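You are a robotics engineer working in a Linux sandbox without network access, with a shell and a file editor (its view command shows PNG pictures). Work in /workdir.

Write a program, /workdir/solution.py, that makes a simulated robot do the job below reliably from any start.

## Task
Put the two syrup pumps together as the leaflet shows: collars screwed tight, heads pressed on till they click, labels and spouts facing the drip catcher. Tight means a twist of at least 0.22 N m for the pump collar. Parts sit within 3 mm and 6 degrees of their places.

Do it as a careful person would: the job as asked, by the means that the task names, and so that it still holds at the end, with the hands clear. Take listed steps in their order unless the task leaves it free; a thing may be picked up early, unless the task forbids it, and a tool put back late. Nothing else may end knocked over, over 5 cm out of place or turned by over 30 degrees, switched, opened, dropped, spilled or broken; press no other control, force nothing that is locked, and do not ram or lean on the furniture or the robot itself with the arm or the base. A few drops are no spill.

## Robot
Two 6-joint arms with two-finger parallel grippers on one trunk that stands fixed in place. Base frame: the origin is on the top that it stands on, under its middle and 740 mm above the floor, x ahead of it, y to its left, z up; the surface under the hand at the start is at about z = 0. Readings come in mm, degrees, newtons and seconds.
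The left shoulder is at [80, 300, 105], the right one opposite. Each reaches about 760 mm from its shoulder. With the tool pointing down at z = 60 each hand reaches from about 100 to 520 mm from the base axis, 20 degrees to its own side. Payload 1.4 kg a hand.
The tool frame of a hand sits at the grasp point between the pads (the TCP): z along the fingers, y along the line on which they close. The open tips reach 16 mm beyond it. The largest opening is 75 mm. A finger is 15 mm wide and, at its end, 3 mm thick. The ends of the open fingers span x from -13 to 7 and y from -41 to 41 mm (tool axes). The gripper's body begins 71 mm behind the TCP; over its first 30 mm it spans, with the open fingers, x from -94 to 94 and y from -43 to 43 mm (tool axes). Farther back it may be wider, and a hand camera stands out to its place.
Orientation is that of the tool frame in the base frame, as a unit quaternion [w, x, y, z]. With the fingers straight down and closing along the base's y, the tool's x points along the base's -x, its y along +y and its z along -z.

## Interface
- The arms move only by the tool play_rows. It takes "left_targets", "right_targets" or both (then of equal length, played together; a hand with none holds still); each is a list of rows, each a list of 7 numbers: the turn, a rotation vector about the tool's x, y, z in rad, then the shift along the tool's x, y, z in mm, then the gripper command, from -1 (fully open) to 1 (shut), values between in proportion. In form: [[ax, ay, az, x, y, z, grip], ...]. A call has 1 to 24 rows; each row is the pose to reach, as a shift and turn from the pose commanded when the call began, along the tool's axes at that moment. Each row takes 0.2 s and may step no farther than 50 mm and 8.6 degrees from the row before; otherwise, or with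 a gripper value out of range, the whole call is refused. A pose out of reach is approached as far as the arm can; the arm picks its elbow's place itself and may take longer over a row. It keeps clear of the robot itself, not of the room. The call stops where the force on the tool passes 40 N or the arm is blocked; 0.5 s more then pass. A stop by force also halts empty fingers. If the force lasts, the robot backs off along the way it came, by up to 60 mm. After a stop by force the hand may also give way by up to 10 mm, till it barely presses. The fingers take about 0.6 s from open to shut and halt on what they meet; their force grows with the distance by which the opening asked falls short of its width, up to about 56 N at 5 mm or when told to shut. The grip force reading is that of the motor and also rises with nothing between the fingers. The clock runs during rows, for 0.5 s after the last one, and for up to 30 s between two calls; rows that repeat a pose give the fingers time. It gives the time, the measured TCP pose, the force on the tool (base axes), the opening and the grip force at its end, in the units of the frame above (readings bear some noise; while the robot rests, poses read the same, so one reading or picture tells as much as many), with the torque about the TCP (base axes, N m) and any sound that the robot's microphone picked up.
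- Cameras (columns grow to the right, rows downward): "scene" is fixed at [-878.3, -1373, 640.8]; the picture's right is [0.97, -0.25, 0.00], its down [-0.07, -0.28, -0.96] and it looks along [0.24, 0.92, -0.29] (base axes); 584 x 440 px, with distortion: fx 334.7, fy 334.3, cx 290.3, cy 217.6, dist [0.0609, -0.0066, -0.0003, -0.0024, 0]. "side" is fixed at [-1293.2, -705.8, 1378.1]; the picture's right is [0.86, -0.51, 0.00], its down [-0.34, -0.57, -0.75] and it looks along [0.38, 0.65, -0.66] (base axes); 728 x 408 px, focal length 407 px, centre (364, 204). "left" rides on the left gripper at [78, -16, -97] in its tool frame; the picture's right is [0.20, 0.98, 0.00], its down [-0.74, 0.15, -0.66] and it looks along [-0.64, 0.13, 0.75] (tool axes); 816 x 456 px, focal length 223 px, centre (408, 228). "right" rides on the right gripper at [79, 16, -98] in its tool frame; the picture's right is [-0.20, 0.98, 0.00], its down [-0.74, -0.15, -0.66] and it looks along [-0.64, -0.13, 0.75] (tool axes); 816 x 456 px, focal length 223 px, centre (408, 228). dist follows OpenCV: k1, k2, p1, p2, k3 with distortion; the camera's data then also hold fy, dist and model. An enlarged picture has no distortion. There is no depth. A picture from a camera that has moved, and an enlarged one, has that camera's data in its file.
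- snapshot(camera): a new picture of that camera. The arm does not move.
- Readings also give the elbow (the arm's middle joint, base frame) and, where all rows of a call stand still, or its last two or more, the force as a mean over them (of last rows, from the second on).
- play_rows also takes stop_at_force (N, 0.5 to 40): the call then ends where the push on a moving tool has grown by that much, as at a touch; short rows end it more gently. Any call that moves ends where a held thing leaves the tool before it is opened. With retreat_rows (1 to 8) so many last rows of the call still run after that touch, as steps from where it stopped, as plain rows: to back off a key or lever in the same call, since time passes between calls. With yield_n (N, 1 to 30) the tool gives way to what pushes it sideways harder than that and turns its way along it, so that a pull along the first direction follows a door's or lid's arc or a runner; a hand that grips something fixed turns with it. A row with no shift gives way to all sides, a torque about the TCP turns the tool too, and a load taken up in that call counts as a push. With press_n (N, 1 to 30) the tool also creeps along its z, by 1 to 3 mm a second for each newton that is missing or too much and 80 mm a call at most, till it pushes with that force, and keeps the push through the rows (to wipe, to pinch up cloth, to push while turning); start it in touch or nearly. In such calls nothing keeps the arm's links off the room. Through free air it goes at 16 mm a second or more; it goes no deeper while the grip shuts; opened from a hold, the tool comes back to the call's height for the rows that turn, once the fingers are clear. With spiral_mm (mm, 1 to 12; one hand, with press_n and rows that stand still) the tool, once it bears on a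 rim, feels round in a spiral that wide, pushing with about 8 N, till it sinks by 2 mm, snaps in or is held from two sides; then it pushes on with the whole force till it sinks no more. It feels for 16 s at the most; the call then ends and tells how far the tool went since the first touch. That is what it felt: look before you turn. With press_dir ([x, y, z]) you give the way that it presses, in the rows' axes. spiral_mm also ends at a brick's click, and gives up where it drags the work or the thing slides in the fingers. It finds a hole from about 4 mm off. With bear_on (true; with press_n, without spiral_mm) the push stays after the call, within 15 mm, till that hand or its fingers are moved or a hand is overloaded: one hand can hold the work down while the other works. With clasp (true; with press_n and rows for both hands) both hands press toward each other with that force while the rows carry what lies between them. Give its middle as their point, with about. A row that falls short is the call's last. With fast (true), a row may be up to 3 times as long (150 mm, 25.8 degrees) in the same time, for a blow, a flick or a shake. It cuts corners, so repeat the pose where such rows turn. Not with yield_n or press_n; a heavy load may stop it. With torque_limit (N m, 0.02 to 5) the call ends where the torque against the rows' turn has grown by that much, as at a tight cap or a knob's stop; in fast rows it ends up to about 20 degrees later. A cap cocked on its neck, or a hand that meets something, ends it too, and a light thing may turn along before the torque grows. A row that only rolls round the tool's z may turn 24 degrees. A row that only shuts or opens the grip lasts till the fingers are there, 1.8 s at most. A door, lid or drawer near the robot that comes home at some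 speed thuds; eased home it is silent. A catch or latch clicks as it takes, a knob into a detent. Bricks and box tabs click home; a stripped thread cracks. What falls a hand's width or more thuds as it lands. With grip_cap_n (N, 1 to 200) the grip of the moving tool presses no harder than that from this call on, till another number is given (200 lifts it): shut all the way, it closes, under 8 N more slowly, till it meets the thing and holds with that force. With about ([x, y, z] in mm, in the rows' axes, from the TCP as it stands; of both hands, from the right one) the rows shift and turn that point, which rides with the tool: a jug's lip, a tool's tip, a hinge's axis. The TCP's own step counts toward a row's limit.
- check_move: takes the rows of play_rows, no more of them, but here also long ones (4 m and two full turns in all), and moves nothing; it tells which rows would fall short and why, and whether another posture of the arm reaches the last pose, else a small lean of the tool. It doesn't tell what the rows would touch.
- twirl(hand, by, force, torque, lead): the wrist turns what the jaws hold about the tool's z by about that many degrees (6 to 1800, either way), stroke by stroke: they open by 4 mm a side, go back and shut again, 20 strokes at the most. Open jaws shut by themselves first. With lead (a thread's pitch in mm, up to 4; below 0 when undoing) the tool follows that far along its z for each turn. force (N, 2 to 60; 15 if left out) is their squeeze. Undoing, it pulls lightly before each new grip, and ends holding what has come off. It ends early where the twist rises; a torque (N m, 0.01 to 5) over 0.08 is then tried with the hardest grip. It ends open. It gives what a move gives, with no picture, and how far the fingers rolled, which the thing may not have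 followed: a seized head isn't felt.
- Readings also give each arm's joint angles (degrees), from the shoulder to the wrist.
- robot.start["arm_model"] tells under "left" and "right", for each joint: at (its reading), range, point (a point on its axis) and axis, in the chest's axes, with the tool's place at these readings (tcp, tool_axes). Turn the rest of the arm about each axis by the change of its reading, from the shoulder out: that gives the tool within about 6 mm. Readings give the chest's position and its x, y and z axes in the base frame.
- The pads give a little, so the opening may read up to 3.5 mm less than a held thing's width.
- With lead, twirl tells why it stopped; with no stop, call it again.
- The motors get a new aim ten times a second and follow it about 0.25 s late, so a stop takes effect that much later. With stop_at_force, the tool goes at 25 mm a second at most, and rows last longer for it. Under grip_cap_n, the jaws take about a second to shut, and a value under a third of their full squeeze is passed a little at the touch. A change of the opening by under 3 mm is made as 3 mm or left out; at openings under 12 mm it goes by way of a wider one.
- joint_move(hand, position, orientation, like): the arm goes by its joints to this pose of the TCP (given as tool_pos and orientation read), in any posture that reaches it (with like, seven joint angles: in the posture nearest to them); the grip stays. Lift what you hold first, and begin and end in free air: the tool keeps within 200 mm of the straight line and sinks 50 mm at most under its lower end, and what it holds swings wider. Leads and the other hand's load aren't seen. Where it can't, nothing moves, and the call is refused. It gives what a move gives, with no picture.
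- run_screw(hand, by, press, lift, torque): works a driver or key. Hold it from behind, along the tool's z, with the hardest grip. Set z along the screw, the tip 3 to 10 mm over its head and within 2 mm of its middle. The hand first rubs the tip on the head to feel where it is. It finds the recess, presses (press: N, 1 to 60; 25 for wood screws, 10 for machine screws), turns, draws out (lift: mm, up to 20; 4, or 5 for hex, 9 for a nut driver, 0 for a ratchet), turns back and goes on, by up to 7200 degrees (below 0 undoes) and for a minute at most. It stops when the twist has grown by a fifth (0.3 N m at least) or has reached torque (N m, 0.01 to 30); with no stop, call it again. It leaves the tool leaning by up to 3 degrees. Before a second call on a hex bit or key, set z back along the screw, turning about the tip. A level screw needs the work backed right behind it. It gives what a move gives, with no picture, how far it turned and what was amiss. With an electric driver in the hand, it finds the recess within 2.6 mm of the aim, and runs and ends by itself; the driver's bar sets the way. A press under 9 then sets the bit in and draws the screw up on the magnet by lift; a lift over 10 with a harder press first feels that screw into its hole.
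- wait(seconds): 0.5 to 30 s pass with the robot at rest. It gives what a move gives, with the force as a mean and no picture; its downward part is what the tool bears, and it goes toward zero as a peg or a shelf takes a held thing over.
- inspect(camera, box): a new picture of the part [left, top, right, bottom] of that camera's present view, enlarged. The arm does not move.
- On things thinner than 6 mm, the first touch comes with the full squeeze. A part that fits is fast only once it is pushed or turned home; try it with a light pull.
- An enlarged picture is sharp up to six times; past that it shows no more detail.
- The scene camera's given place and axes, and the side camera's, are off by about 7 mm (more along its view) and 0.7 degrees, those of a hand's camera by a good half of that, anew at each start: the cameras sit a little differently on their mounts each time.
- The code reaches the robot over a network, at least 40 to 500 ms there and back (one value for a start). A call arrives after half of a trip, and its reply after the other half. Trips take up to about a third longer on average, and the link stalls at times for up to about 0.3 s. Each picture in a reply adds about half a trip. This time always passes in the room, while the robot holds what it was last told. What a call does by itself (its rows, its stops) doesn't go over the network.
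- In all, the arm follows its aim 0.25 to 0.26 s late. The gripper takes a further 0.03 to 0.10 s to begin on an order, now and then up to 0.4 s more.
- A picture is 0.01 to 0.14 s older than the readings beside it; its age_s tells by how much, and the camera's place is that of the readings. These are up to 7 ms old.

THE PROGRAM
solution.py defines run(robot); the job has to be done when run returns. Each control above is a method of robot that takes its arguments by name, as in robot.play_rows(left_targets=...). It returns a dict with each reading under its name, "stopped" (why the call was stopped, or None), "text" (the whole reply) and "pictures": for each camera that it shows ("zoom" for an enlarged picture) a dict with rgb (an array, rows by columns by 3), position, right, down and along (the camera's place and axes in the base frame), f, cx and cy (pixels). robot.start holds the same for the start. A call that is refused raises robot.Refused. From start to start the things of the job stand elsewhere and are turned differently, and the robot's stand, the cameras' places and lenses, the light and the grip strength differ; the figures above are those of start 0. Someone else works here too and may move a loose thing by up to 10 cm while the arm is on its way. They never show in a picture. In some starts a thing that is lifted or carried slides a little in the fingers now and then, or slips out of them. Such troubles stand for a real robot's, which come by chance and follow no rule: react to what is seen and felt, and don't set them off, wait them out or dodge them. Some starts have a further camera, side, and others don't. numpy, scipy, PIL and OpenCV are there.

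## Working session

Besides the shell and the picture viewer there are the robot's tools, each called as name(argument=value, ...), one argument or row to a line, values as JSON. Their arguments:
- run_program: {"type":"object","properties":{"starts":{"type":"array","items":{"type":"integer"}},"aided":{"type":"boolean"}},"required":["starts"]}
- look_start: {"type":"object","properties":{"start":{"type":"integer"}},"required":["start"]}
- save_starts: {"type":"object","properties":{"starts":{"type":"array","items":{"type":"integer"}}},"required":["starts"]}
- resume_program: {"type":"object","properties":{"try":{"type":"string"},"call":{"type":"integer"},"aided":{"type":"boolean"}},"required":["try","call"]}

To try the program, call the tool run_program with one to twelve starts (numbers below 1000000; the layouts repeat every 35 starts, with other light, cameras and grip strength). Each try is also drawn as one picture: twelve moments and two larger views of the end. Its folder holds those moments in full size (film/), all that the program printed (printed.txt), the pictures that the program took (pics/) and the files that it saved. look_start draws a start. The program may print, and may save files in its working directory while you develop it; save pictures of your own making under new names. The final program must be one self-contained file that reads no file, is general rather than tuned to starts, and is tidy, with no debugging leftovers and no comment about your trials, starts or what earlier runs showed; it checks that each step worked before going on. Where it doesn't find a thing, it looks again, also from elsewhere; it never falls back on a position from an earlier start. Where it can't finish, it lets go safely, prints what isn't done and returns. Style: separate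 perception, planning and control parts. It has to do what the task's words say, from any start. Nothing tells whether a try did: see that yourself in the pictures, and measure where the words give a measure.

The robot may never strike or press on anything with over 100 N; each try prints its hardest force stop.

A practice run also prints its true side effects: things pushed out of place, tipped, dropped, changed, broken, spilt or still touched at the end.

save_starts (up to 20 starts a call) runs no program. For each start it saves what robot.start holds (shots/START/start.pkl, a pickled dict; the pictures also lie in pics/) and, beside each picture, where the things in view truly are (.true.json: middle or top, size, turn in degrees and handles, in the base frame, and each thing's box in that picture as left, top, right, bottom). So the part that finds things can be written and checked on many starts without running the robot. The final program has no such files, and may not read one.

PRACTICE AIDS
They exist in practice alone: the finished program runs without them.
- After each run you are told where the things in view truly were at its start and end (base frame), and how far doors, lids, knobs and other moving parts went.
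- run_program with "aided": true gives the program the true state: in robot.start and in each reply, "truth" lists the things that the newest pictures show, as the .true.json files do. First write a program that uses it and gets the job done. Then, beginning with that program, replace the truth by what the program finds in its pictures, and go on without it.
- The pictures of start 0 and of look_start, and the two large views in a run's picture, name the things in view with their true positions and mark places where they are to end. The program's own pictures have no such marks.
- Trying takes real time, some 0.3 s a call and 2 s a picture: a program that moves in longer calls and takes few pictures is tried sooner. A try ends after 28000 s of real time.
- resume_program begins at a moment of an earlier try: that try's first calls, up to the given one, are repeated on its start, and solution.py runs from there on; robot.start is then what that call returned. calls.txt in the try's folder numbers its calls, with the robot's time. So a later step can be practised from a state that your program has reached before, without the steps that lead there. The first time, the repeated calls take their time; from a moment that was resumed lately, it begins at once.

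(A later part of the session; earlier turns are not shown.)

```bash
cd /workdir && sed -n 561,1080p solution.py
```

```text
    def inside(self, pixels, depth, border=2.0):
        size = np.array(self.rgb.shape[1::-1])
        return (depth > 20) & ((pixels >= border) & (pixels <= size - 1 - border)).all(-1)


def covered(view, bodies, grow=0):
    """The pixels that the outlines of the bodies' solids enclose."""
    mask = np.zeros(view.rgb.shape[:2], np.uint8)
    for body in bodies:
        for points in body.shape.skins:
            pixels, depth = view.project(apply(body.pose, points))
            if (depth > 8).sum() > 2:
                cv2.fillConvexPoly(mask, cv2.convexHull(np.round(pixels[depth > 8]).astype(np.int32)), 1)
    return cv2.dilate(mask, np.ones((2 * grow + 1,) * 2, np.uint8)) > 0


class ArmModel:
    """How one arm and its camera truly stand for given motor readings.

    Each joint has an offset, bends under gravity and has some play; the camera sits a
    little off its nominal mount, and so does the arm's base.
    """
    OFFSET, CAMERA, BEND, PLAY, BASE = (slice(6 * k, 6 * k + 6) for k in range(5))
    EXPECTED = np.array([0] * 12 + [0, 0.045, 0.05, 0.33, 0.55, 0.5] + [0.12, 0.15, 0.12, 0.1, 0.1, 0.02]
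                        + [0, -1.0, 0, 0, 0, 0])
    SPREAD = np.array([1.0, 1.0, 1.0, 2.0, 2.0, 2.0] + [0.4] * 3 + [3.0] * 3 + [1e-3, 0.01, 0.02, 0.06, 0.2, 0.2]
                      + [0.04, 0.01, 0.01, 0.01, 0.05, 0.02] + [0.5, 0.5, 0.01, 4.0, 4.0, 1.5])

    def __init__(self, hand, values=EXPECTED):
        self.hand, self.values = hand, values.copy()

    def joint_error(self, joints, play):
        load = gravity_torques(self.hand, joints)
        side = np.tanh(load / [1.0, 0.5, 0.5, 0.05, 0.05, 0.05])
        side[..., 0] = play
        return self.values[self.OFFSET] + self.values[self.BEND] * load + self.values[self.PLAY] * side

    def mount(self):
        return CAMERA_MOUNT[self.hand] @ small_motion(self.values[self.CAMERA])

    def base(self):
        foot = arm_base(self.hand) * (1, 1, 0)
        return shift(*foot) @ small_motion(self.values[self.BASE]) @ shift(*-foot)

    def tool(self, joints, play=0.0):
        return self.base() @ tool_pose(self.hand, joints + self.joint_error(joints, play))

    def camera(self, joints, play=0.0):
        return self.tool(joints, play) @ self.mount()

    def motor_angles(self, tool, play=0.0):
        """The readings at which the tool truly has the given poses."""
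        true = joint_angles(self.hand, inverse(self.base()) @ tool)
        return true - self.joint_error(true - self.joint_error(true, play), play)


def find_features(view):
    """Rays and descriptors of the room's features, taken from an angle-true copy of a wide view."""
    scale, half = 600.0, np.array([376.0, 260.0])
    grid = (np.stack(np.meshgrid(np.arange(2 * half[0]), np.arange(2 * half[1])), -1) - half) / scale

    def flat(points):
        return 2 * points / (1 - (points ** 2).sum(-1, keepdims=True))

    source = (flat(grid) * view.focal + view.centre).astype(np.float32)
    grey = cv2.remap(cv2.cvtColor(view.rgb, cv2.COLOR_RGB2GRAY), source, None, cv2.INTER_CUBIC)
    free = cv2.remap(np.uint8(~covered(view, view.own_hand(), 8)), source, None, cv2.INTER_NEAREST)
    sift = cv2.SIFT_create(2000, contrastThreshold=0.015, enable_precise_upscale=True)
    points, descriptors = sift.detectAndCompute(grey, cv2.erode(free, np.ones((7, 7), np.uint8)))
    if descriptors is None:
        return np.zeros((0, 3)), np.zeros((0, 128), np.float32)
    pixels = flat((np.array([point.pt for point in points]) - half) / scale) * view.focal + view.centre
    return view.rays(pixels), np.sqrt(descriptors / descriptors.sum(1, keepdims=True))


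def find_lines(view):
    """For each long straight edge: the normal of its plane through the camera, and its length."""
    found = cv2.createLineSegmentDetector().detect(cv2.cvtColor(view.rgb, cv2.COLOR_RGB2GRAY))[0]
    ends = np.zeros((0, 2, 2)) if found is None else found.reshape(-1, 2, 2)
    middle = ends.mean(1).astype(int)
    ends = ends[~covered(view, view.own_hand(), 8)[middle[:, 1], middle[:, 0]]]
    normals = np.cross(view.rays(ends[:, 0]), view.rays(ends[:, 1]))
    long = norm(normals) > 0.08
    return unit(normals[long]), norm(normals[long])


def match_features(first, second):
    """Pairs of rays that show the same feature and agree on one relative camera pose."""
    if min(len(first[0]), len(second[0])) < 20:
        return None
    likeness = first[1] @ second[1].T
    rows, best = np.arange(len(likeness)), likeness.argmax(1)
    top, mutual = likeness[rows, best], likeness.argmax(0)[best] == rows
    likeness[rows, best] = 0
    distinct = mutual & (1 - top < 0.64 * (1 - likeness.max(1)))
    a, b = first[0][distinct], second[0][best[distinct]]
    if len(a) < 14:
        return None
    _, agree = cv2.findEssentialMat(a[:, :2] / a[:, 2:], b[:, :2] / b[:, 2:], np.eye(3),
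                                    cv2.USAC_ACCURATE, 0.999, 2.0 / WIDE_FOCAL)
    if agree is None or agree.sum() < 12:
        return None
    return a[agree.ravel() > 0], b[agree.ravel() > 0]


class Calibration:
    """Fits both arm models to features shared by wide views and to the room's upright edges."""
    VIEW_SPREAD = np.array([0.04, 0.04, 0.05, 0.2, 0.2, 0.2])
    RAY_NOISE = 0.6 / WIDE_FOCAL

    def __init__(self):
        self.models = {hand: ArmModel(hand) for hand in HANDS}
        self.views, self.features, self.lines, self.pairs = [], [], [], []

    def add(self, view):
        features = find_features(view)
        for index, earlier in enumerate(self.features):
            rays = match_features(earlier, features)
            if rays:
                self.pairs.append((index, len(self.views), *rays))
        self.views.append(view)
        self.features.append(features)
        self.lines.append(find_lines(view))

    def _cameras(self, values):
        cameras = np.zeros((len(self.views), 4, 4))
        for hand, own in zip(HANDS, values[:60].reshape(2, 30)):
            mine = [k for k, view in enumerate(self.views) if view.hand == hand]
            cameras[mine] = ArmModel(hand, own).camera(np.array([self.views[k].joints for k in mine]),
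                                                       np.array([self.views[k].play for k in mine]))
        slack = values[60:].reshape(-1, 6)
        return pose(small_motion(slack)[:, :3, :3] @ cameras[:, :3, :3], cameras[:, :3, 3] + slack[:, 3:])

    def _epipolar_system(self, cameras, tolerance):
        """Normal equations of the matches for a small turn and shift of each camera."""
        hessian, gradient = np.zeros((6 * len(cameras),) * 2), np.zeros(6 * len(cameras))
        for i, j, rays_i, rays_j in self.pairs:
            a, b = rays_i @ cameras[i, :3, :3].T, rays_j @ cameras[j, :3, :3].T
            base = cameras[j, :3, 3] - cameras[i, :3, 3]
            normal, across_a, across_b = np.cross(a, b), np.cross(b, base), np.cross(base, a)
            size = np.sqrt((across_a ** 2 + across_b ** 2).sum(1) + 25.0)[:, None]
            miss = normal @ base / size[:, 0]
            by_shift = (normal - miss[:, None] * (np.cross(across_a, b) + np.cross(a, across_b)) / size) / size
            rows = np.hstack([np.radians(np.cross(a, across_a)) / size, -by_shift,
                              np.radians(np.cross(b, across_b)) / size, by_shift])
            weight = 1 / (1 + (miss / tolerance) ** 2) ** 2 / self.RAY_NOISE ** 2
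            index = np.r_[6 * i:6 * i + 6, 6 * j:6 * j + 6]
            hessian[np.ix_(index, index)] += rows.T @ (rows * weight[:, None])
            gradient[index] += rows.T @ (miss * weight)
        return hessian, gradient

    def _add_plumb_lines(self, cameras, tolerance, hessian, gradient):
        for index, (normals, lengths) in enumerate(self.lines):
            turned = normals @ cameras[index, :3, :3].T
            rows, noise = np.radians(np.cross(turned, UP)), 0.0006 / np.minimum(lengths, 0.3)
            weight = 1 / (1 + (turned[:, 2] / np.maximum(noise, tolerance / 3)) ** 2) ** 2 / noise ** 2
            own = slice(6 * index, 6 * index + 3)
            hessian[own, own] += rows.T @ (rows * weight[:, None])
            gradient[own] += rows.T @ (turned[:, 2] * weight)

    def lower(self, hand, depth):
        """Takes one arm, with all its views, to stand lower by some depth."""
        self.models[hand].values[ArmModel.BASE.stop - 1] -= depth
        for view in self.views:
            if view.hand == hand:
                view.camera = moved(view.camera, (0, 0, -depth))

    def solve(self):
        """Updates the arm models and the views' cameras."""
        if not self.pairs:
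            return
        count = len(self.views)
        expected = np.concatenate([ArmModel.EXPECTED] * 2 + [np.zeros(6 * count)])
        spread = np.concatenate([ArmModel.SPREAD] * 2 + [self.VIEW_SPREAD] * count)
        values = expected.copy()
        for step in range(30):
            cameras = self._cameras(values)
            chain = np.column_stack([difference(self._cameras(values + 1e-3 * axis), cameras).ravel() / 1e-3
                                     for axis in np.eye(len(values))[:60]] + [np.eye(6 * count)])
            tolerance = max(0.1 * 0.7 ** step, 1.3 * self.RAY_NOISE)
            hessian, gradient = self._epipolar_system(cameras, tolerance)
            if tolerance < 0.05:
                self._add_plumb_lines(cameras, max(0.1 * 0.85 ** step, tolerance), hessian, gradient)
            trust = (1.3 * self.RAY_NOISE / tolerance) ** 2
            values -= np.linalg.solve(trust * chain.T @ hessian @ chain + np.diag(spread ** -2),
                                      trust * chain.T @ gradient + (values - expected) / spread ** 2)
        for hand, own in zip(HANDS, values[:60].reshape(2, 30)):
            self.models[hand].values = own.copy()
        for view, camera in zip(self.views, self._cameras(values)):
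            view.camera, view.mount = camera, self.models[view.hand].mount()


# ======================================================================================
# Perception: measuring a pose by the edges in pictures
# ======================================================================================

RANDOM = np.random.default_rng(0)
FAIR_SUPPORT, CLEAR_SUPPORT, GOOD_SUPPORT, HELD_SUPPORT, GRILLE_SUPPORT = 0.42, 0.56, 0.6, 0.68, 0.76


@dataclass
class Fit:
    """A measured pose, the share of its edges that the pictures show, and how many were in sight."""
    pose: np.ndarray
    support: float
    seen: int

    @property
    def shown(self):
        return self.seen > 20 and self.support > FAIR_SUPPORT

    @property
    def clear(self):
        return self.shown and self.support > CLEAR_SUPPORT

    @property
    def telling(self):
        return self.seen > 60

    @property
    def refuted(self):
        return self.telling and self.support < 0.75 * FAIR_SUPPORT


def freedom(turns, shifts, axes=np.eye(3)):
    """Columns of likely turns (degrees) and shifts (mm) about and along the given axes."""
    columns = np.kron(np.eye(2), axes) * np.concatenate([turns, shifts])
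    return columns[:, norm(columns.T) > 0]


def displaced(frame, pivot, motion):
    return shift(*pivot) @ small_motion(motion) @ shift(*-pivot) @ frame


def smoothed(view, step):
    octave = int(max(np.round(np.log2(step)), 0))
    if octave not in view.cache:
        view.cache[octave] = cv2.GaussianBlur(view.rgb, (0, 0), 0.7 * 2 ** octave)
    return view.cache[octave].astype(np.float32)


def edges_across(view, pixels, across, step, count=5):
    """Offsets (pixels) and strengths of the clearest picture edges along lines across the given points."""
    ticks, along = np.arange(-18, 19) * step, across[:, ::-1] * (1, -1)
    picture = smoothed(view, step)
    line = pixels[:, None] + ticks[:, None] * across[:, None]
    colours = np.array([cv2.remap(picture, (line + k * 1.6 * max(step, 1) * along[:, None]).astype(np.float32), None,
                                  cv2.INTER_LINEAR, borderMode=cv2.BORDER_REPLICATE) for k in (-1, 0, 1)])
    slopes = (colours[:, :, 2:] - colours[:, :, :-2]) / min(step, 1)
    slope = norm(slopes.mean(0))
    clarity = slope * (slope / (norm(slopes).mean(0) + 1e-6)) ** 2 / (colours[1, :, 1:-1].mean(-1) + 50)
    before, here, after = slope[:, :-2], slope[:, 1:-1], slope[:, 2:]
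    strengths = np.where((here > before) & (here >= after), 1 - 1 / (1 + (clarity[:, 1:-1] / 0.09) ** 2), 0)
    offsets = ticks[2:-2] + step * np.clip((before - after) / (2 * (before + after - 2 * here) - 1e-6), -1, 1)
    best = np.argsort(-strengths * (1 - 0.3 * np.abs(ticks[2:-2]) / ticks[-1]), axis=1)[:, :count]
    return np.take_along_axis(offsets, best, 1), np.take_along_axis(strengths, best, 1)


def in_sight(view, points, occluders, margin):
    """Which points the view shows, past its own hand and some other bodies grown by a margin."""
    seen = view.inside(*view.project(points))
    for other in (*view.own_hand(), *occluders):
        seen[seen] = ~other.hides(points[seen], view.eye, margin)
    return seen


def visible_edges(view, body, occluders, most):
    """Edge points of the body that the view should show: places, pixels, pixel normals and pixels per mm."""
    scale = view.focal / max(view.project(body.middle)[1], 60.0)
    points, ways = body.shape.edges(apply(inverse(body.pose), view.eye), 3.0 / scale)
    points, ways = apply(body.pose, points), ways @ body.pose[:3, :3].T
    pixels, depth = view.project(points)
    along = view.project(points + ways)[0] - pixels
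    keep = np.flatnonzero(view.inside(pixels, depth, 4.0) & (norm(along) > 0.15 * view.focal / np.maximum(depth, 1)))
    keep = keep[::len(keep) // (2 * most) + 1]
    for other, margin in [(other, 0.5) for other in view.own_hand()] + [(body, -0.35)] + [
            (other, -0.35) for other in occluders]:
        keep = keep[~other.hides(points[keep], view.eye, margin)]
    return points[keep], pixels[keep], unit(along[keep])[:, ::-1] * (1, -1), view.focal / depth[keep]


def edge_clues(view, body, pivot, motions, share, occluders, most):
    """For the body's edge points: pixels moved per motion, nearby picture edges, and the noise to expect."""
    points, pixels, across, scale = visible_edges(view, body, occluders, most)
    if len(points) < 6:
        return None
    travel = np.cross(np.radians(motions[:3].T)[:, None], points - pivot) + motions[3:].T[:, None]
    rates = ((view.project(points + 0.01 * travel)[0] - pixels) * across).sum(-1).T / 0.01
    step = max(0.6, (2.5 * share * np.percentile(norm(rates), 90) + 3) / 16)
    offsets, strengths = edges_across(view, pixels, across, step)
    noise = np.maximum(np.hypot(0.55, 0.2 * scale), 0.7 * step)
    return rates / noise[:, None], offsets / noise[:, None], strengths, np.full(len(points), 1 / (2 + len(points) / 40))


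def best_state(state, share, rates, offsets, strengths, weights):
    """The motion, near the given one, that lays most edge points on picture edges."""
    strengths = strengths / (1 + 0.15 * strengths.sum(1, keepdims=True))

    def matches(steps, width):
        misses = offsets - (steps @ rates.T)[..., None]
        return misses, strengths * np.exp(-0.5 * (misses / width) ** 2)

    def scores(steps, likeness):
        return np.log(0.12 + likeness) @ weights - 0.5 * ((state + steps) ** 2).sum(1)

    ticks = np.arange(-30.0, 31.0)
    table = (strengths[:, None] * np.exp(-0.5 * ((offsets[:, None] - ticks[:, None]) / 2.0) ** 2)).sum(-1)
    steps = RANDOM.normal(size=(int(40 + 900 * share), len(state))) * share * 1.1
    steps[0] = 0
    cells = np.clip(np.round(steps @ rates.T).astype(int) + 30, 0, 60)
    steps = steps[np.argsort(-scores(steps, table[np.arange(len(table)), cells]))[:int(6 + 20 * share)]]
    products = (rates[:, :, None] * rates[:, None]).reshape(len(rates), -1)
    for width in (2.5, 2.0, 2.0, 1.5, 1.5, 1.2, 1.0, 1.0, 1.0, 1.0):
        misses, likeness = matches(steps, width)
        pull = likeness / (0.12 + likeness.sum(-1, keepdims=True)) * weights[:, None] / width ** 2
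        stiffness = (pull.sum(-1) @ products).reshape(-1, len(state), len(state)) + np.eye(len(state))
        force = (pull * misses).sum(-1) @ rates - state - steps
        steps = steps + 1.4 * np.linalg.solve(stiffness, force[..., None])[..., 0]
    return state + steps[np.argmax(scores(steps, matches(steps, 1.0)[1].sum(-1)))]


def fit_pose(body, motions, views, occluders=(), pivot=None, most=200):
    """Moves the body, within the given likely motions, till its edges lie on those of the views."""
    pivot = body.middle if pivot is None else pivot
    occluders = [other for other in occluders if norm(other.middle - body.middle) < other.shape.radius + 260]
    doubt = (np.radians(norm(motions[:3].T)) * body.shape.radius + norm(motions[3:].T)).max()
    shares = [1.0] + [0.3 ** k for k in range(1, 5) if doubt * 0.3 ** (k - 1) > 0.8] + [0.0]
    state = np.zeros(motions.shape[1])
    for share in shares:
        trial = Body(body.shape, displaced(body.pose, pivot, motions @ state))
        clues = [edge_clues(view, trial, pivot, motions, share, occluders, most) for view in views]
        if not any(clues):
            return Fit(body.pose, 0.0, 0)
        rates, offsets, strengths, weights = (np.concatenate(part) for part in zip(*filter(None, clues)))
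        before, state = state, best_state(state, share, rates, offsets, strengths, weights)
    misses = offsets - (rates @ (state - before))[:, None]
    shown = (strengths * np.exp(-0.5 * (misses / 1.3) ** 2)).max(1)
    return Fit(displaced(body.pose, pivot, motions @ state), float(np.average(shown, weights=weights)), len(shown))


def wire_contrast(view, frames):
    """For poses of a spring: how clearly the view shows both edges of the wire of its middle turns."""
    turns = np.linspace(-3.5, 3.5, 98)
    wire = np.column_stack([turn(2, 360 * turns)[:, :2, 0] * COIL_RADIUS, SPRING_TOP / 2 + COIL_PITCH * turns])
    pixels, depth = view.project(wire @ frames[:, :3, :3].transpose(0, 2, 1) + frames[:, None, :3, 3])
    across = unit(np.gradient(pixels, axis=1))[..., ::-1] * (1, -1) * (view.focal / depth)[..., None]
    picture, contrast = np.log(smoothed(view, 1) + 30), 0.0
    for edge in (-WIRE_RADIUS, WIRE_RADIUS):
        before, after = (cv2.remap(picture, np.float32(pixels + across * (edge + step)), None, cv2.INTER_LINEAR,
                                   borderMode=cv2.BORDER_REPLICATE) for step in (-0.17, 0.17))
        contrast += np.minimum(norm(after - before), 0.5).mean(1)
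    return contrast


def fit_coil(fit, view, lean):
    """A spring's fit corrected by the spacing of its turns, which tells its distance, and judged by how they show."""
    middle = apply(fit.pose, UP * SPRING_TOP / 2)
    sight = unit(middle - view.eye)
    side = unit(np.cross(fit.pose[:3, 2], sight))
    motions = freedom([lean, 0.0, 1.0], [0.4, 0.0, 7.0], np.column_stack([side, np.cross(sight, side), sight]))
    states = RANDOM.uniform(-1, 1, (5000, 5))
    for spread in np.geomspace(0.15, 0.01, 9):
        frames = displaced(fit.pose, middle, states[:, 1:] @ motions.T) @ pose(turn(2, 180 * states[:, 0]))
        scores = wire_contrast(view, frames) - 0.004 * (states[:, 1:] ** 2).sum(1)
        best = np.argsort(-scores)[:20]
        states = np.repeat(states[best], 20, 0) + RANDOM.normal(size=(400, 5)) * spread * (0.5, 1, 2, 2, 1)
    frame = frames[best[0]] @ pose(turn(2, -yaw_of(inverse(fit.pose) @ frames[best[0]])))
    return Fit(frame, 0.17 * fit.support + 0.95 * scores.max(), fit.seen)


def bars_shown(view, frame, occluders, counts):
    """Over and around a grille, bar by bar and mm by mm along them: where a bar shows, and where one would."""
    side, bar, along = np.meshgrid(centred(4) / 3, *map(centred, counts), indexing="ij")
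    points = apply(frame, np.stack([(bar + side) * BAR_PITCH, along, np.full(bar.shape, BAR_TOP)], -1))
    pixels = np.float32(view.project(points)[0])
    seen = in_sight(view, points[::3], occluders, 1.0).all(0) & (norm(pixels[3] - pixels[0]) > 9)
    bright = np.array([cv2.remap(smoothed(view, 1), part, None, cv2.INTER_LINEAR).mean(-1) + 10 for part in pixels])
    return seen & (bright[1:3].min(0) > 1.17 * bright[::3].max(0)), seen


def fit_grille(fit, view, occluders, lean):
    """The catcher's fit, or a better one where its grille takes in more of the bars that show; without bars it is poor."""
    window, steps = np.array([BARS, round(BAR_LENGTH)]), centred(23)
    shown, seen = (np.lib.stride_tricks.sliding_window_view(part, window).mean((2, 3)).ravel()
                   for part in bars_shown(view, fit.pose, occluders, window + len(steps) - 1))
    slides = np.array(list(itertools.product(BAR_PITCH * steps, steps)))
    best = np.argmax(np.maximum(shown - seen / 4, 0.05) - 3e-4 * norm(slides))
    if norm(slides[best]) > 1:
        guess = Body(SHAPES["catcher"], fit.pose @ shift(*slides[best]))
        slid = fit_pose(guess, freedom([lean / 3, lean / 3, 0.7], [1.0] * 3), [view], occluders)
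        fit = max(fit, slid, key=lambda fit: fit.support)
    return replace(fit, support=min(fit.support, 0.15 + 1.5 * (shown[best] + 0.02) / (seen[best] + 0.02)))


# ======================================================================================
# Perception: finding things by their colours
# ======================================================================================

TABLE, GREY, WHITE, DARK, BLUE, BROWN, YELLOW, SPECKLED = range(8)
LEVELS = np.array([4.0, 9.0, 15.0, 22.0, 30.0, 42.0, 56.0, 72.0, 95.0, 120.0])
CELL = 3.0
WORK_AREA = np.array([[-39.0, -780.0], [720.0, 840.0]])


@dataclass(frozen=True)
class Look:
    """How many things of a kind there are, and how they show.

    period: the turn after which one looks alike (0 if it is round). support: the share of its
    edges that pictures usually show. tilts: how it can rest, the usual way first. shiny: it mirrors the
    room, so its own colour shows only weakly.
    """
    count: int
    colour: int
    period: float
    support: float
    tilts: tuple = (0,)
    shiny: bool = False


LOOKS = {
    "leaflet": Look(2, WHITE, 360, 0.4),
    "brown jar": Look(1, BROWN, 90, 0.36, (0, 90)),
    "honey jar": Look(1, YELLOW, 90, 0.36, (0, 90)),
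    "drainer": Look(2, BLUE, 360, 0.48),
    "stand": Look(1, GREY, 360, 0.5, shiny=True),
    "catcher": Look(1, GREY, 180, 0.66),
    "barrel": Look(2, WHITE, 0, 0.6, (85,)),
    "plunger": Look(2, WHITE, 0, 0.55, (0, 94)),
    "collar": Look(2, DARK, 0, 0.62, (0, 180, 90)),
    "head": Look(2, GREY, 360, 0.62, (0, 180, 92, -92)),
    "spring": Look(2, SPECKLED, 0, 0.42, (0, 90)),
}


def resting(kind, tilt=0.0, x=0.0, y=0.0, yaw=0.0):
    """The pose of a thing that lies on the table with its middle over (x, y)."""
    shape = SHAPES[kind]
    rotation = turn(2, yaw) @ turn(1 if kind == "head" else 0, tilt)
    middle = rotation @ shape.middle
    return pose(rotation, (x - middle[0], y - middle[1], -(shape.surface @ rotation[2]).min()))


def ramp(values, low, high):
    return np.clip((values - low) / (high - low), 0, 1)


def tones(view):
    """Brightness, redness and yellowness of each pixel, on logarithmic scales."""
    red, green, blue = np.moveaxis(np.log(smoothed(view, 1) + 4), -1, 0)
    return np.stack([(red + green + blue) / 3, red - green, green - blue], -1)


def robot_mask(view):
    if "robot" not in view.cache:
        view.cache["robot"] = covered(view, [*view.own_hand(), *view.robot], 3)
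    return view.cache["robot"]


def table_tone(view):
    """The typical tone of the table in a view."""
    pixels, depth = view.project(np.mgrid[0:440:8, -430:430:8, 0:1].reshape(3, -1).T.astype(float))
    column, row = np.round(pixels[view.inside(pixels, depth)]).astype(int).T
    free = ~robot_mask(view)[row, column]
    samples = tones(view)[row[free], column[free]] if free.sum() > 50 else tones(view)[::4, ::4].reshape(-1, 3)
    warm = samples[(np.abs(samples[:, 1] - 0.23) < 0.14) & (np.abs(samples[:, 2] - 0.37) < 0.14)]
    return np.median(warm if len(warm) > len(samples) / 5 else samples, 0)


def colour_shares(view):
    """How far each pixel has each of the colours, judged against the table's tone."""
    bright, red, yellow = np.moveaxis(tones(view) - table_tone(view), -1, 0)
    detail = np.abs(bright - cv2.GaussianBlur(bright, (0, 0), 4.0))
    blue = ramp(-red, 0.19, 0.25)
    grey = ramp(-0.55 * red - 0.83 * yellow, 0.05, 0.15) * (1 - blue)
    return np.stack([1 - ramp(np.hypot(red, yellow), 0.06, 0.14), grey, grey * ramp(bright, -0.5, 0.1),
                     grey * ramp(-bright, -0.45, 0.1), blue,
                     ramp(red, 0.12, 0.25) * ramp(-red, -0.9, -0.7) * ramp(-yellow, -0.9, -0.65),
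                     ramp(yellow, 0.5, 0.8) * ramp(-red, -0.6, -0.4),
                     ramp(cv2.GaussianBlur(detail, (0, 0), 1.2), 0.04, 0.14) * ramp(-yellow, -0.25, -0.1) * (1 - blue)],
                    -1).astype(np.float32)


class Evidence:
    """The colours that several views agree on, at each cell and level over a part of the table."""

    def __init__(self, views, hidden=(), area=WORK_AREA):
        self.corner, self.size = area[0], ((area[1] - area[0]) / CELL).astype(int)
        self.cells = cells = np.moveaxis(np.indices(self.size), 0, -1) * CELL + self.corner
        self.taken = np.zeros(self.size, np.uint8)
        sums = np.zeros((len(LEVELS), *self.size, 9), np.float32)
        for view in views:
            free = np.float32(~(robot_mask(view) | covered(view, hidden, 2)))[..., None]
            shares = np.concatenate([colour_shares(view) * free, free], -1)
            slant = np.hypot(norm(cells - view.eye[:2]), view.eye[2])
            ahead = (cells - view.eye[:2]) @ view.camera[:2, 2] + (40 - view.eye[2]) * view.camera[2, 2] > 60
            weight = np.float32(ahead * np.minimum(1, 400 / slant) ** 3 * np.minimum(1, view.eye[2] / slant / 0.6))
            lens = np.array([[view.focal, 0, view.centre[0]], [0, view.focal, view.centre[1]], [0, 0, 1]])
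            for level, total in zip(LEVELS, sums):
                plane = np.column_stack([(0, CELL, 0), (CELL, 0, 0), np.append(self.corner, level) - view.eye])
                total += weight[..., None] * cv2.warpPerspective(
                    shares, lens @ view.camera[:3, :3].T @ plane, tuple(map(int, self.size[::-1])),
                    flags=cv2.INTER_LINEAR | cv2.WARP_INVERSE_MAP)
        self.seen = sums[..., -1]
        self.shares = np.moveaxis(sums[..., :-1] / (self.seen[..., None] + 0.02), -1, 0)
        self.ground = self.shares[TABLE] + self.shares[BLUE]

    def explain(self, thing):
        """Takes a known thing out of the evidence; only a drainer may have other things on it."""
        footprint = np.zeros(self.size, np.uint8)
        for skin in thing.shape.skins:
            outline = np.round((apply(thing.pose, skin)[:, :2] - self.corner) / CELL).astype(np.int32)
            cv2.fillConvexPoly(footprint, cv2.convexHull(np.ascontiguousarray(outline[:, ::-1])), 1)
        self.taken |= footprint
        self.shares[BLUE if thing.kind == "drainer" else slice(GREY, None)] *= ~ndimage.binary_dilation(footprint)

    def _mean(self, volume, cells, offsets):
        """Mean of a volume over offsets (x, y in mm and a level's number) from each cell."""
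        where = np.clip(cells[:, None] + np.round(offsets[:, :2] / CELL).astype(int), 0, self.size - 1)
        return volume[offsets[:, 2].astype(int), where[..., 0], where[..., 1]].mean(1)
```

```bash
cd /workdir && sed -n 1081,1600p solution.py
```

```text
    def candidates(self, kind, tilt, count):
        """The best places, as (score, pose), where the kind's colour fills its form and stops around it."""
        look, radius = LOOKS[kind], SHAPES[kind].radius
        inner, outer = template(kind, tilt)
        volume = self.shares[look.colour] ** (1 if look.shiny else 2)
        surround = np.maximum(volume, 0.7 - self.ground)
        stride = max(int(radius / 45), 1)
        core = inner[np.argmin(norm(inner[:, :2]) + 0.01 * inner[:, 2])]
        likely = ndimage.maximum_filter(volume[int(core[2])], 2 * int(norm(core[:2]) / CELL) + 3) > 0.12
        cells = np.argwhere(likely[::stride, ::stride]) * stride
        period = 360 if tilt % 180 else look.period or 1
        found = []
        for yaw in np.arange(0, period, np.clip(500 / radius, 4, 15)):
            within, around = inner @ turn(2, yaw).T, outer @ turn(2, yaw).T
            best = cells[np.argsort(self._mean(surround, cells, around[::10]) - self._mean(volume, cells, within[::8]))[:1000]]
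            score = self._mean(volume, best, within) - self._mean(surround, best, around)
            found += [(score[k], *best[k] * CELL + self.corner, yaw) for k in np.argsort(-score)[:500]]
        found, chosen = np.array(sorted(found, reverse=True)).reshape(-1, 4), []
        while len(found) and len(chosen) < count and found[0, 0] > 0.08:
            score, x, y, yaw = found[0]
            chosen.append((score, resting(kind, tilt, x, y, yaw)))
            found = found[(norm(found[:, 1:3] - (x, y)) > 0.6 * radius) | (np.abs(wrap(found[:, 3] - yaw, period)) > 50)]
        return chosen

    def clutter(self):
        """A body that encloses all that is neither bare table nor explained."""
        unknown = ~ndimage.binary_dilation(self.taken, iterations=4) & (self.seen[0] > 0.05)
        filled = np.logical_and.accumulate(self.shares[TABLE, :7] < 0.25) & unknown
        filled = ndimage.binary_opening(filled, np.ones((1, 4, 4)))[:, ::2, ::2]
        heights = np.where(filled, LEVELS[:7, None, None] + 5, -1).max(0)
        return Body(Relief(heights, 2 * CELL), shift(*self.corner))


class Relief(Shape):
    """A shape given by its height over each cell of a grid."""

    def __init__(self, heights, step):
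        levels = np.arange(0, 96, step)
        self.heights, self.step = heights, step
        self.grid = np.float32((ndimage.distance_transform_edt(levels > heights[..., None]) - 0.5) * step)
        self.low, self.high = np.zeros(3), (np.array(self.grid.shape) - 1) * step
        self.middle, self.radius = self.high / 2, norm(self.high) / 2

    def without(self, bodies):
        """The relief cleared where bodies, posed in its frame, stand."""
        heights = self.heights.copy()
        for body in bodies:
            low, high = np.maximum(np.array(body.bounds)[:, :2] / self.step + [[-2], [3]], 0).astype(int)
            heights[low[0]:high[0], low[1]:high[1]] = -1
        return Relief(heights, self.step)


@lru_cache(maxsize=None)
def template(kind, tilt):
    """Offsets (x, y, level's number) that lie within a resting thing, and just around it."""
    shape, frame = SHAPES[kind], resting(kind, tilt)
    ticks = np.linspace(-1, 1, 121) * (shape.radius + 12)
    offsets = np.stack(np.meshgrid(ticks, ticks, np.arange(len(LEVELS)), indexing="ij"), -1).reshape(-1, 3)
    points = apply(inverse(frame), np.column_stack([offsets[:, :2], LEVELS[offsets[:, 2].astype(int)]]))
    distance = np.min([solid.distance(points) for solid in shape.solids], 0)
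    inside = distance < -0.5
    footprint = np.repeat(distance.reshape(-1, len(LEVELS)).min(1), len(LEVELS))
    around = (footprint > 4) & (footprint < 12) & np.isin(offsets[:, 2], np.unique(offsets[inside, 2])[:3])
    if kind == "leaflet":
        front = (points[:, 1] < -65) & (offsets[:, 2] == 0)
        inside, around = (distance < 1.5) & front, (footprint > 4) & (footprint < 25) & front
    if kind == "stand":
        inside = (footprint < 1.5) & (offsets[:, 2] < 3)
    if kind == "plunger":
        inside &= points[:, 2] > 28
        around = (distance > 3) & (distance < 8) & (points[:, 2] > 28)
    if kind == "head" and tilt == 0:
        spout_level = LEVELS[offsets[:, 2].astype(int)] == 22
        inside, around = inside & spout_level, (distance > 3) & (distance < 10) & spout_level
    pick = np.random.default_rng(0).choice
    return offsets[pick(np.flatnonzero(inside), 120)], offsets[pick(np.flatnonzero(around), 120)]


# ======================================================================================
# Perception: the things on the table
# ======================================================================================

JARS = ("brown jar", "honey jar")
LEAST_SHARE = 0.68
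BORDERS = np.array([[80, 150], [80, -150]])


@dataclass(eq=False)
class Thing(Body):
    """A body of a known kind.

    fitted: it has reached its place in the assembly. label_known: its frame has the label on the -y side.
    unproven: it was found in a search for things lying any way up, and no close-up has shown it since.
    refound: it was lost and has been found again since it was last held.
    """
    kind: str
    fitted: bool = False
    label_known: bool = False
    unproven: bool = False
    refound: bool = False

    @property
    def is_tumbled(self):
        return abs(lean_of(self.pose) - LOOKS[self.kind].tilts[0]) > 10

    @property
    def is_standing_jar(self):
        return self.kind in JARS and not self.is_tumbled


def heading_axes(frame):
    """Axes whose z is vertical and whose x is the level direction across the frame's z."""
    across = np.cross(UP, frame[:3, 2]) if 20 < lean_of(frame) < 160 else frame[:3, 0] * (1, 1, 0)
    return np.column_stack([unit(across), np.cross(UP, unit(across)), UP])


def loose_freedom(thing, spread, height, lean):
    """Likely motions of a thing that rests near its pose: spread and height in mm, lean in degrees."""
    lying, is_round = 20 < lean_of(thing.pose) < 160, LOOKS[thing.kind].period == 0
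    spin = 0.0 if is_round and not lying else min(np.degrees(1.3 * spread / thing.shape.radius), 10)
    return freedom([lean, 0.0 if is_round and lying else lean, spin], [spread, spread, height], heading_axes(thing.pose))


def held_freedom(tool, looseness):
    """Likely motions of a thing between the pads: mainly those that leave it flat against them."""
    return freedom([looseness ** 0.6, 2.5 * looseness, looseness ** 0.6],
                   [1.2 * looseness, 0.6 * looseness ** 0.3, 1.2 * looseness], tool[:3, :3])


def likeliest(thing, fits, view, occluders, lean):
    """The fit to believe, of a first one and some bolder ones. A spring's turns and the catcher's bars count, if they show."""
    favour, facing = 0.03, unit(view.eye - thing.middle) @ thing.pose[:3, 2]
    if thing.kind == "spring" and abs(facing) < 0.8:
        fits, favour = [fit_coil(fit, view, lean) for fit in fits], 0.01
    if thing.kind == "catcher" and facing > 0.25:
        fits = [fit_grille(fit, view, occluders, lean) for fit in fits]
    return max(fits, key=lambda fit: (fit.shown, fit.support + favour * (fit is fits[0])))


def overlap(first, second):
    """How deep the first body reaches into the second, taken without its hollows."""
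    if norm(first.middle - second.middle) > first.shape.radius + second.shape.radius:
        return 0.0
    points = apply(inverse(second.pose), np.vstack([first.points, first.middle]))
    return -min(solid.distance(points).min() for solid in second.shape.solids)


def nearest_views(views, body, count):
    showing = [view for view in views if view.inside(*view.project(body.middle), border=-20)]
    return sorted(showing, key=lambda view: norm(view.eye - body.middle) / view.focal)[:count]


def label_votes(jar, views, occluders):
    """For each of a jar's four sides: how much of it the views show, and how much of that shows a label's edges.

    These are looked for a little higher and lower too, since a camera's place is never known exactly.
    """
    spots = np.array([[[(x, LABEL[0, 1], edge + way * step + rise) for x in np.linspace(-15, 15, 8)
                        for edge, way in ((LABEL[0, 2], 1), (LABEL[2, 2], -1))]
                       for rise in (0, -5, 5, -10, 10)] for step in (5.0, -6.0)])
    votes = np.zeros((4, 2))
    for side, view in itertools.product(range(4), views):
        frame = jar.pose @ pose(turn(2, 90 * side))
        points = apply(frame, spots)
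        pixels, depth = view.project(points)
        seen = in_sight(view, points[:, 0].reshape(-1, 3), [*view.robot, *occluders], 3.0).reshape(2, -1).all(0)
        facing = -frame[:3, 1] @ unit(view.eye - points.mean((0, 1, 2)))
        if facing > 0.15 and seen.sum() > 3:
            within, beside = ndimage.map_coordinates(smoothed(view, 1)[..., 2], pixels[:, :, seen].T[::-1], order=1).T + 6
            weight = seen.mean() * min(facing * view.focal / depth.mean() * 4, 1) ** 2
            votes[side] += weight * np.array([1, np.mean(within > 1.6 * beside, 1).max()])
    return votes


def bore_is_empty(barrel, view):
    """Whether the black floor of a barrel's bore shows in its full width from above; a spring hides its edge."""
    ticks = np.arange(-15, 15, 0.2)
    floor = np.stack(np.meshgrid(ticks, ticks, [BORE_FLOOR]), -1)[:, :, 0]
    pixels = np.float32(view.project(apply(barrel.pose, floor))[0])
    bright = np.log(cv2.remap(smoothed(view, 2), pixels, None, cv2.INTER_LINEAR, borderValue=(255,) * 3).mean(-1) + 8)
    dark = ndimage.binary_opening(bright < np.percentile(bright, 2) + 0.3, iterations=6)
    width = 2 * 0.2 * cv2.minEnclosingCircle(np.float32(np.argwhere(dark)))[1] if dark.any() else 0.0
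    return width > 13.3


class Scene:
    """All that is known to be on the table.

    lost: things whose places aren't known any more. unsure: regions to keep out of till they are found.
    phantoms: things that wide views seemed to show, but close-ups didn't.
    """

    def __init__(self):
        self.things, self.lost, self.unsure, self.phantoms = [], [], [], []
        self.clutter, self.extent = None, None

    def of(self, *kinds):
        return [thing for thing in self.things if thing.kind in kinds]

    def others(self, *things):
        return [other for other in self.things if other not in things]

    def obstacles(self, *without):
        return self.others(*without) + ROBOT_BASE + self.unsure + ([self.clutter] if self.clutter else [])

    def missing(self):
        return [kind for kind in ("stand", *HOLDS) if len(self.of(kind)) < LOOKS[kind].count]

    def way_in(self, frame):
        """The level way from a pose to the inner part of the region over which the parts are spread."""
        return np.append(np.clip(frame[:2, 3], *self.extent + BORDERS) - frame[:2, 3], 0.0)

    def move(self, thing, frame):
        """Gives a thing a new pose; what has been fitted to the stand goes along with it."""
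        for part in self.things if thing.kind == "stand" else ():
            if part.fitted:
                part.pose = frame @ inverse(thing.pose) @ part.pose
        thing.pose = frame

    def forget(self, thing):
        if thing in self.things:
            self.things.remove(thing)
            self.lost.append(thing)

    def disbelieve(self, thing):
        self.phantoms.append(replace(thing))
        self.forget(thing)

    def _add(self, found):
        """Takes in a thing that was found, as one that had been lost if there is one of its kind."""
        for thing in [thing for thing in self.lost if thing.kind == found.kind][:1]:
            self.lost.remove(thing)
            self.move(thing, found.pose)
            found, thing.label_known, thing.unproven, thing.refound = thing, False, found.unproven, True
        self.things.append(found)
        if self.clutter:
            local = Body(found.shape, inverse(self.clutter.pose) @ found.pose)
            self.clutter.shape = self.clutter.shape.without([local])

    def evidence(self, views, area=WORK_AREA):
        evidence = Evidence(views, self.of("leaflet", *JARS), area)
        for thing in self.things:
            evidence.explain(thing)
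        return evidence

    def _guesses(self, kind, evidence, tilts):
        count = 4 + 3 * LOOKS[kind].count + 8 * LOOKS[kind].shiny
        guesses = [guess for tilt in tilts for guess in evidence.candidates(kind, tilt, count)]
        if kind == "plunger":
            sockets = [drainer.pose @ shift(DRAINER_SOCKET_X, 0, DRAINER_FLOOR) for drainer in self.of("drainer")]
            guesses = [(0.5, socket) for socket in sockets] + [
                guess for guess in guesses if all(norm((guess[1] - socket)[:2, 3]) > 20 for socket in sockets)]
        if kind == "catcher" and self.lost:
            guesses += [(0.5, stand.pose @ place) for stand in self.of("stand") for place in (IN_TRAY, ON_RIM)]
        return [(score, Thing(SHAPES[kind], frame, kind)) for score, frame in sorted(guesses, key=lambda guess: -guess[0])]

    def _refined(self, guess, views, any_way_up):
        """The guess fitted to the views, and its support as a share of what is usual."""
        look, views = LOOKS[guess.kind], nearest_views(views, guess, 9)
        height, lean = {"barrel": (4, 5), "head": (5, 3)}.get(guess.kind, (2.5, 0.3))
        if any_way_up and guess.kind in HOLDS and guess.kind != "spring":
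            height, lean = height + RANDOM.uniform(0, 6), lean + RANDOM.uniform(0, 9)
        for spread, needed in ((np.clip(guess.shape.radius / 10, 4, 12), 0.55), (3, 0)):
            fit = fit_pose(guess, loose_freedom(guess, spread, height, lean), views, self.things, most=100)
            guess, support = replace(guess, pose=fit.pose), fit.support / look.support * (fit.seen > 30)
            if support < needed:
                break
        letdowns = sum(other.kind == guess.kind and norm(other.middle - guess.middle) < 20 for other in self.phantoms)
        return replace(guess, unproven=any_way_up and guess.kind in HOLDS), support - 0.25 * letdowns

    def _has_room(self, thing, others):
        nested = ({"plunger", "drainer"}, {"catcher", "stand"})
        return all(overlap(thing, other) < 4 and norm(thing.middle - other.middle) > 10 for other in others
                   if {thing.kind, other.kind} not in nested and not (thing.kind == "stand" and other.fitted))

    def _best_apart(self, found, count):
        """The best of the found things that leave room for each other and for the known ones."""
        chosen = []
        for _, support, thing in sorted(found, key=lambda entry: -entry[0]):
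            if support > LEAST_SHARE and len(chosen) < count and self._has_room(thing, self.things + [c for _, c in chosen]):
                chosen.append((support, thing))
        return chosen

    def _search(self, kind, evidence, views, any_way_up):
        """Adds the things of a kind that are missing, as far as the views show them."""
        look, missing, found = LOOKS[kind], LOOKS[kind].count - len(self.of(kind)), []
        guesses = self._guesses(kind, evidence, look.tilts if any_way_up else look.tilts[:1])
        for attempt, share in enumerate((0, 1 / 2, 1 / 4, 3 / 4, 0, 1 / 2)):
            for score, guess in guesses:
                spin = share * (720 if guess.is_tumbled and kind in JARS else look.period)
                jitter = RANDOM.normal(size=6) * (0, 0, 3, 2, 2, 0) * attempt + (0, 0, spin, 0, 0, 0)
                pivot = guess.pose[:3, 3] if kind == "head" else guess.middle
                thing, support = self._refined(replace(guess, pose=displaced(guess.pose, pivot, jitter)), views, any_way_up)
                found.append((support + 0.6 * score, support, thing))
            chosen = self._best_apart(found, missing)
            sure = [thing for support, thing in chosen if support > 1]
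            if kind == "leaflet" or (len(sure) == missing and kind not in JARS):
                break
            guesses = guesses[:1] if sure and kind in JARS else [
                (score, guess) for score, guess in guesses if score > 0.5 * guesses[0][0]
                and all(norm(guess.middle - thing.middle) > thing.shape.radius for thing in sure)]
        for _, thing in chosen:
            self._add(thing)
            evidence.explain(thing)

    def take_stock(self, kinds, views, area=WORK_AREA, any_way_up=False):
        """Searches the views for the things of some kinds that are missing."""
        evidence = self.evidence(views, area)
        for kind in kinds:
            if len(self.of(kind)) < LOOKS[kind].count:
                self._search(kind, evidence, views, any_way_up)

    def _is_gone(self, thing, views):
        fit = fit_pose(thing, loose_freedom(thing, 3, 2.5, 1.5), nearest_views(views, thing, 6), self.others(thing), most=100)
        return fit.seen > 50 and fit.support < 0.8 * LOOKS[thing.kind].support

    def update(self, views, area):
        """Brings what is known of an area up to date with new views."""
        doubted = [thing for thing in self.of(*list(LOOKS)[1:]) if not thing.fitted
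                   and (np.clip(thing.middle[:2], *area) == thing.middle[:2]).all() and self._is_gone(thing, views)]
        for thing in doubted:
            self.forget(thing)
        self.take_stock(list(LOOKS)[1:], views, area, any_way_up=True)
        for thing in doubted:
            if thing in self.lost and self._has_room(thing, self.things):
                self.lost.remove(thing)
                self.things.append(thing)
        for jar in self.of(*JARS):
            self.face_label(jar, views)
        self.unsure = []

    def face_label(self, jar, views):
        """Turns a jar's frame so that the label is on its -y side; tells whether that side is known."""
        if not jar.label_known:
            seen, labelled = label_votes(jar, views, self.others(jar)).T
            scores = np.minimum(seen, 1.5) * (labelled / (seen + 1e-6) - 0.45)
            second, first = np.argsort(scores)[-2:]
            if scores[first] - scores[second] > 0.3:
                jar.pose, jar.label_known = jar.pose @ pose(turn(2, 90 * first)), True
        return jar.label_known

    def table_level(self, views):
        """How high some views place the feet of the known things."""
        fits = [fit_pose(thing, loose_freedom(thing, 3, 3, 0.3), nearest_views(views, thing, 6), self.others(thing))
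                for thing in self.of(*JARS, "drainer", "stand", "catcher")]
        return np.median([0.0] + [fit.pose[2, 3] for fit in fits if fit.support > 0.35 and fit.seen > 100])

    def map_the_rest(self, views):
        """Notes what else lies about, and how far the parts are spread over the table."""
        self.clutter = self.evidence(views).clutter()
        places = np.array([thing.middle[:2] for thing in self.things if thing.kind in HOLDS] + [[150, 0], [400, 0]])
        self.extent = np.array([[120, places[:, 1].min()], [min(places[:, 0].max(), 520), places[:, 1].max()]])


# ======================================================================================
# Planning: clearance and paths
# ======================================================================================

CRUISE_HEIGHT, CARRY_HEIGHT, PATH_MARGIN = 155.0, 20.0, 18.0
JOINT_WEIGHTS = np.array([1.0, 1.0, 1.0, 0.6, 0.5, 0.4])
LINK_SHARES = ((0.6, 0.8, 1.0), (1.0,), (0.2, 0.4, 0.6, 0.8), (0.0, 0.5, 1.0), (0.5, 1.0))
PARKED = np.array([-50.0, -28.0, 75.0, 55.0, 90.0, 0.0])
PARKED_ARMS = {hand: arm_bodies(hand, PARKED, tool_pose(hand, PARKED), FULL_OPENING) for hand in HANDS}


@lru_cache(maxsize=None)
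def hand_points(opening):
    """Points that cover the hand, in the tool frame, and the room to leave around each."""
    fingers = np.vstack([apply(body.pose, FINGER.solids[0].surface(9.0)) for body in finger_bodies(np.eye(4), opening)])
    tips = np.vstack([apply(body.pose, FINGER.solids[0].surface(4.0)) for body in finger_bodies(np.eye(4), opening)])
    points = np.vstack([tips[tips[:, 2] > -2], fingers[fingers[:, 2] <= -2], PALM.surface[::4], HAND_CAMERA.surface[::6]])
    return points, np.clip(-points[:, 2] / 20 - 1, 0, 5)


def from_segment(points, start, end):
    offsets, way = points - start, np.subtract(end, start)
    return norm(offsets - np.clip((offsets * way).sum(-1) / (way * way).sum(-1), 0, 1)[..., None] * way)


def from_arm_feet(points):
    """How far points are from the room that the robot keeps free around the feet of its arms."""
    local = np.stack([points[..., 0], np.abs(points[..., 1]), points[..., 2]], -1) - arm_base("left") * (1, 1, 0)
    return np.minimum(from_segment(local, (0, -68, 24), (0, 68, 24)) - 52, from_segment(local, UP * 30, UP * 119) - 62)


@dataclass
class Space:
    """Where one arm may move, with its jaws at some opening and perhaps a load (posed in the tool frame).

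    The room in which the other arm parks is always kept free.
    """
    model: ArmModel
    obstacles: list
    opening: float
    load: Body = None
    floor: float = 0.0
    keep_level: bool = False

    def postures(self, tools):
        """Joint readings for the tool poses; NaN where the arm can't take them with some reserve."""
        joints = self.model.motor_angles(tools)
        return np.where((joint_margin(joints) > 1.5)[..., None] & (joints[..., 2:3] > 24), joints, np.nan)

    @cached_property
    def _points(self):
        """Points that cover the hand with its load, in the tool frame, and the room to leave around each."""
        points, room = hand_points(round(self.opening))
        carried = apply(self.load.pose, self.load.shape.surface[::3]) if self.load else np.zeros((0, 3))
        return np.vstack([points, carried]), np.concatenate([room, np.zeros(len(carried))])

    def _parts(self, joints):
        """The hand with its load, and the links, each as points per posture and the room they need."""
        points, room = self._points
        tools, frames = self.model.tool(joints), link_frames(self.model.hand, joints)
        links = [(frame[:, :3, 3] + frame[:, :3, 2] * length * share, radius)
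                 for frame, length, radius, shares in zip(frames, LINK_LENGTHS, LINK_RADII, LINK_SHARES) for share in shares]
        return [(points @ tools[:, :3, :3].transpose(0, 2, 1) + tools[:, None, :3, 3], room),
                (np.stack([link[0] for link in links], 1), np.array([link[1] for link in links]))]

    def _own_clearance(self, joints):
        """How far postures keep from those that the robot refuses as being too near to itself."""
        pivots, _, tools = arm_frames(self.model.hand, joints)
        foot, shoulder, elbow, _, wrist, _ = np.moveaxis(pivots[:, :, None], 1, 0)
        points, hand = self._points[0], hand_points(round(self.opening))[0]
        whole, fingers, camera = (part @ tools[:, :3, :3].transpose(0, 2, 1) + tools[:, None, :3, 3] for part in (
            points[(points[:, 0] < 20) | (points[:, 2] > -80)][::3], hand[hand[:, 2] > -70][::2],
            np.array([[87, -16 * SIDE[self.model.hand], -114]])))
        gaps = [((wrist - foot) * unit(shoulder - foot)).sum(-1) - 40, from_arm_feet(fingers), from_arm_feet(camera) - 15]
        return np.hstack(gaps + [from_segment(part, shoulder, elbow) - 60 for part in (whole, camera)]).min(1)

    def survey(self, joints, enough=25.0):
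        """For postures (N, 6): the least distance to anything, up to enough, and the lowest height."""
        parts = self._parts(joints)
        lowest = np.min([(points[..., 2] - room).min(1) for points, room in parts], 0)
        least = np.minimum(np.minimum(lowest - self.floor, enough), self._own_clearance(joints))
        for points, room in parts:
            low, high = points.min(1) - room.max() - enough, points.max(1) + room.max() + enough
            for body in self.obstacles + PARKED_ARMS[OTHER[self.model.hand]]:
                body_low, body_high = body.bounds
                rows = np.flatnonzero(((low < body_high) & (high > body_low)).all(1))
                reach = (room + enough)[:, None]
                row, column = np.nonzero(((points[rows] > body_low - reach) & (points[rows] < body_high + reach)).all(-1))
                if len(row):
                    np.minimum.at(least, rows[row], body.distance(points[rows[row], column]) - room[column])
        return least, lowest

    def clearance(self, joints, enough=25.0):
        """Least distance to anything for postures of any batch shape; -99 where there is no posture."""
        valid = np.isfinite(joints).all(-1)
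        least = np.full(valid.shape, -99.0)
        if valid.any():
            least[valid] = self.survey(joints[valid], enough)[0]
        return least

    def _levelled(self, joints, level_tool):
        """The postures changed so that the load is as upright as at the given tool pose."""
        tools = self.model.tool(joints)
        leaning = tools[:, :3, :3] @ level_tool[2, :3]
        righting = Rotation.from_rotvec(unit(np.cross(leaning, UP)) * np.arccos(np.clip(leaning[:, 2:], -1, 1)))
        return self.model.motor_angles(pose(righting.as_matrix() @ tools[:, :3, :3], tools[:, :3, 3]))

    def _leg(self, start, end):
        """Postures on the direct way between two."""
        path = np.linspace(start, end, int(np.abs((end - start) * JOINT_WEIGHTS).max() / 2.2) + 3)
        if self.keep_level:
            path[1:-1] = self._levelled(path[1:-1], self.model.tool(start))
        return path

    def _stops(self, start, goal, count):
        """Postures to pass through: straight up and back from both ends, and scattered above the way between."""
        share = np.clip(RANDOM.uniform(-0.2, 1.2, (count, 1)), 0, 1)
        stops = start + (goal - start) * share + RANDOM.normal(size=(count, 6)) * RANDOM.uniform(0, 30, (count, 1))
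        stops[:, 1] -= RANDOM.uniform(0, 45, count)
        if self.keep_level:
            stops = self._levelled(stops, self.model.tool(start))
        exits = [moved(tool @ shift(z=-back * way), (0, 0, up * way)) for tool in self.model.tool(np.array([start, goal]))
                 for back, up in ((0, 1), (0.6, 0.6), (1, 0)) for way in (30, 70, 120, 180)]
        stops = np.vstack([self.model.motor_angles(np.array(exits)), stops])
        return stops[(joint_margin(stops) > 3) & (stops[:, 2] > 20)]

    def _rule(self, ends, margin, height):
        """A test for postures that keep the margin and the height, as far as the way's two ends allow."""
        places, (end_least, end_lowest) = self.model.tool(ends)[:, :3, 3], self.survey(ends)

        def allowed(joints):
            least, lowest = self.survey(joints)
            gone = norm(self.model.tool(joints)[:, None, :3, 3] - places)
            return ((least >= np.minimum((end_least - 1.5 + 0.12 * gone).min(1), margin))
                    & (lowest >= np.minimum((end_lowest - 30 + 0.6 * gone).min(1), height)))
        return allowed

    def _search(self, stops, allowed):
        """A short path of allowed legs from the first stop to the second, or None."""
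        @lru_cache(maxsize=None)
        def passable(first, second):
            leg = self._leg(stops[first], stops[second])
            return joint_margin(leg[1:-1]).min() > 0.5 and np.abs(np.diff(leg, axis=0)).max() < 12 and allowed(leg).all()

        lengths = norm((stops[:, None] - stops) * JOINT_WEIGHTS)
        lengths += lengths ** 2 / 40 + 2
        for _ in range(60):
            onward, chain = dijkstra(lengths, indices=1, return_predecessors=True)[1], [0]
            while chain[-1] > 1 or len(chain) == 1:
                chain.append(onward[chain[-1]])
            if chain[-1] < 0:
                return None
            blocked = [leg for leg in zip(chain, chain[1:]) if not passable(*leg)]
            for first, second in blocked:
                lengths[first, second] = lengths[second, first] = 0
            if not blocked:
                path = [stops[0]]
                while len(chain) > 1:
                    skip = next(k for k in range(len(chain) - 1, 0, -1) if passable(chain[0], chain[k]))
                    path, chain = [*path, *self._leg(stops[chain[0]], stops[chain[skip]])[1:]], chain[skip:]
        return None

    def straight(self, start, way):
        """Postures that shift the tool along a way, if that leads clear of everything; else None."""
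```

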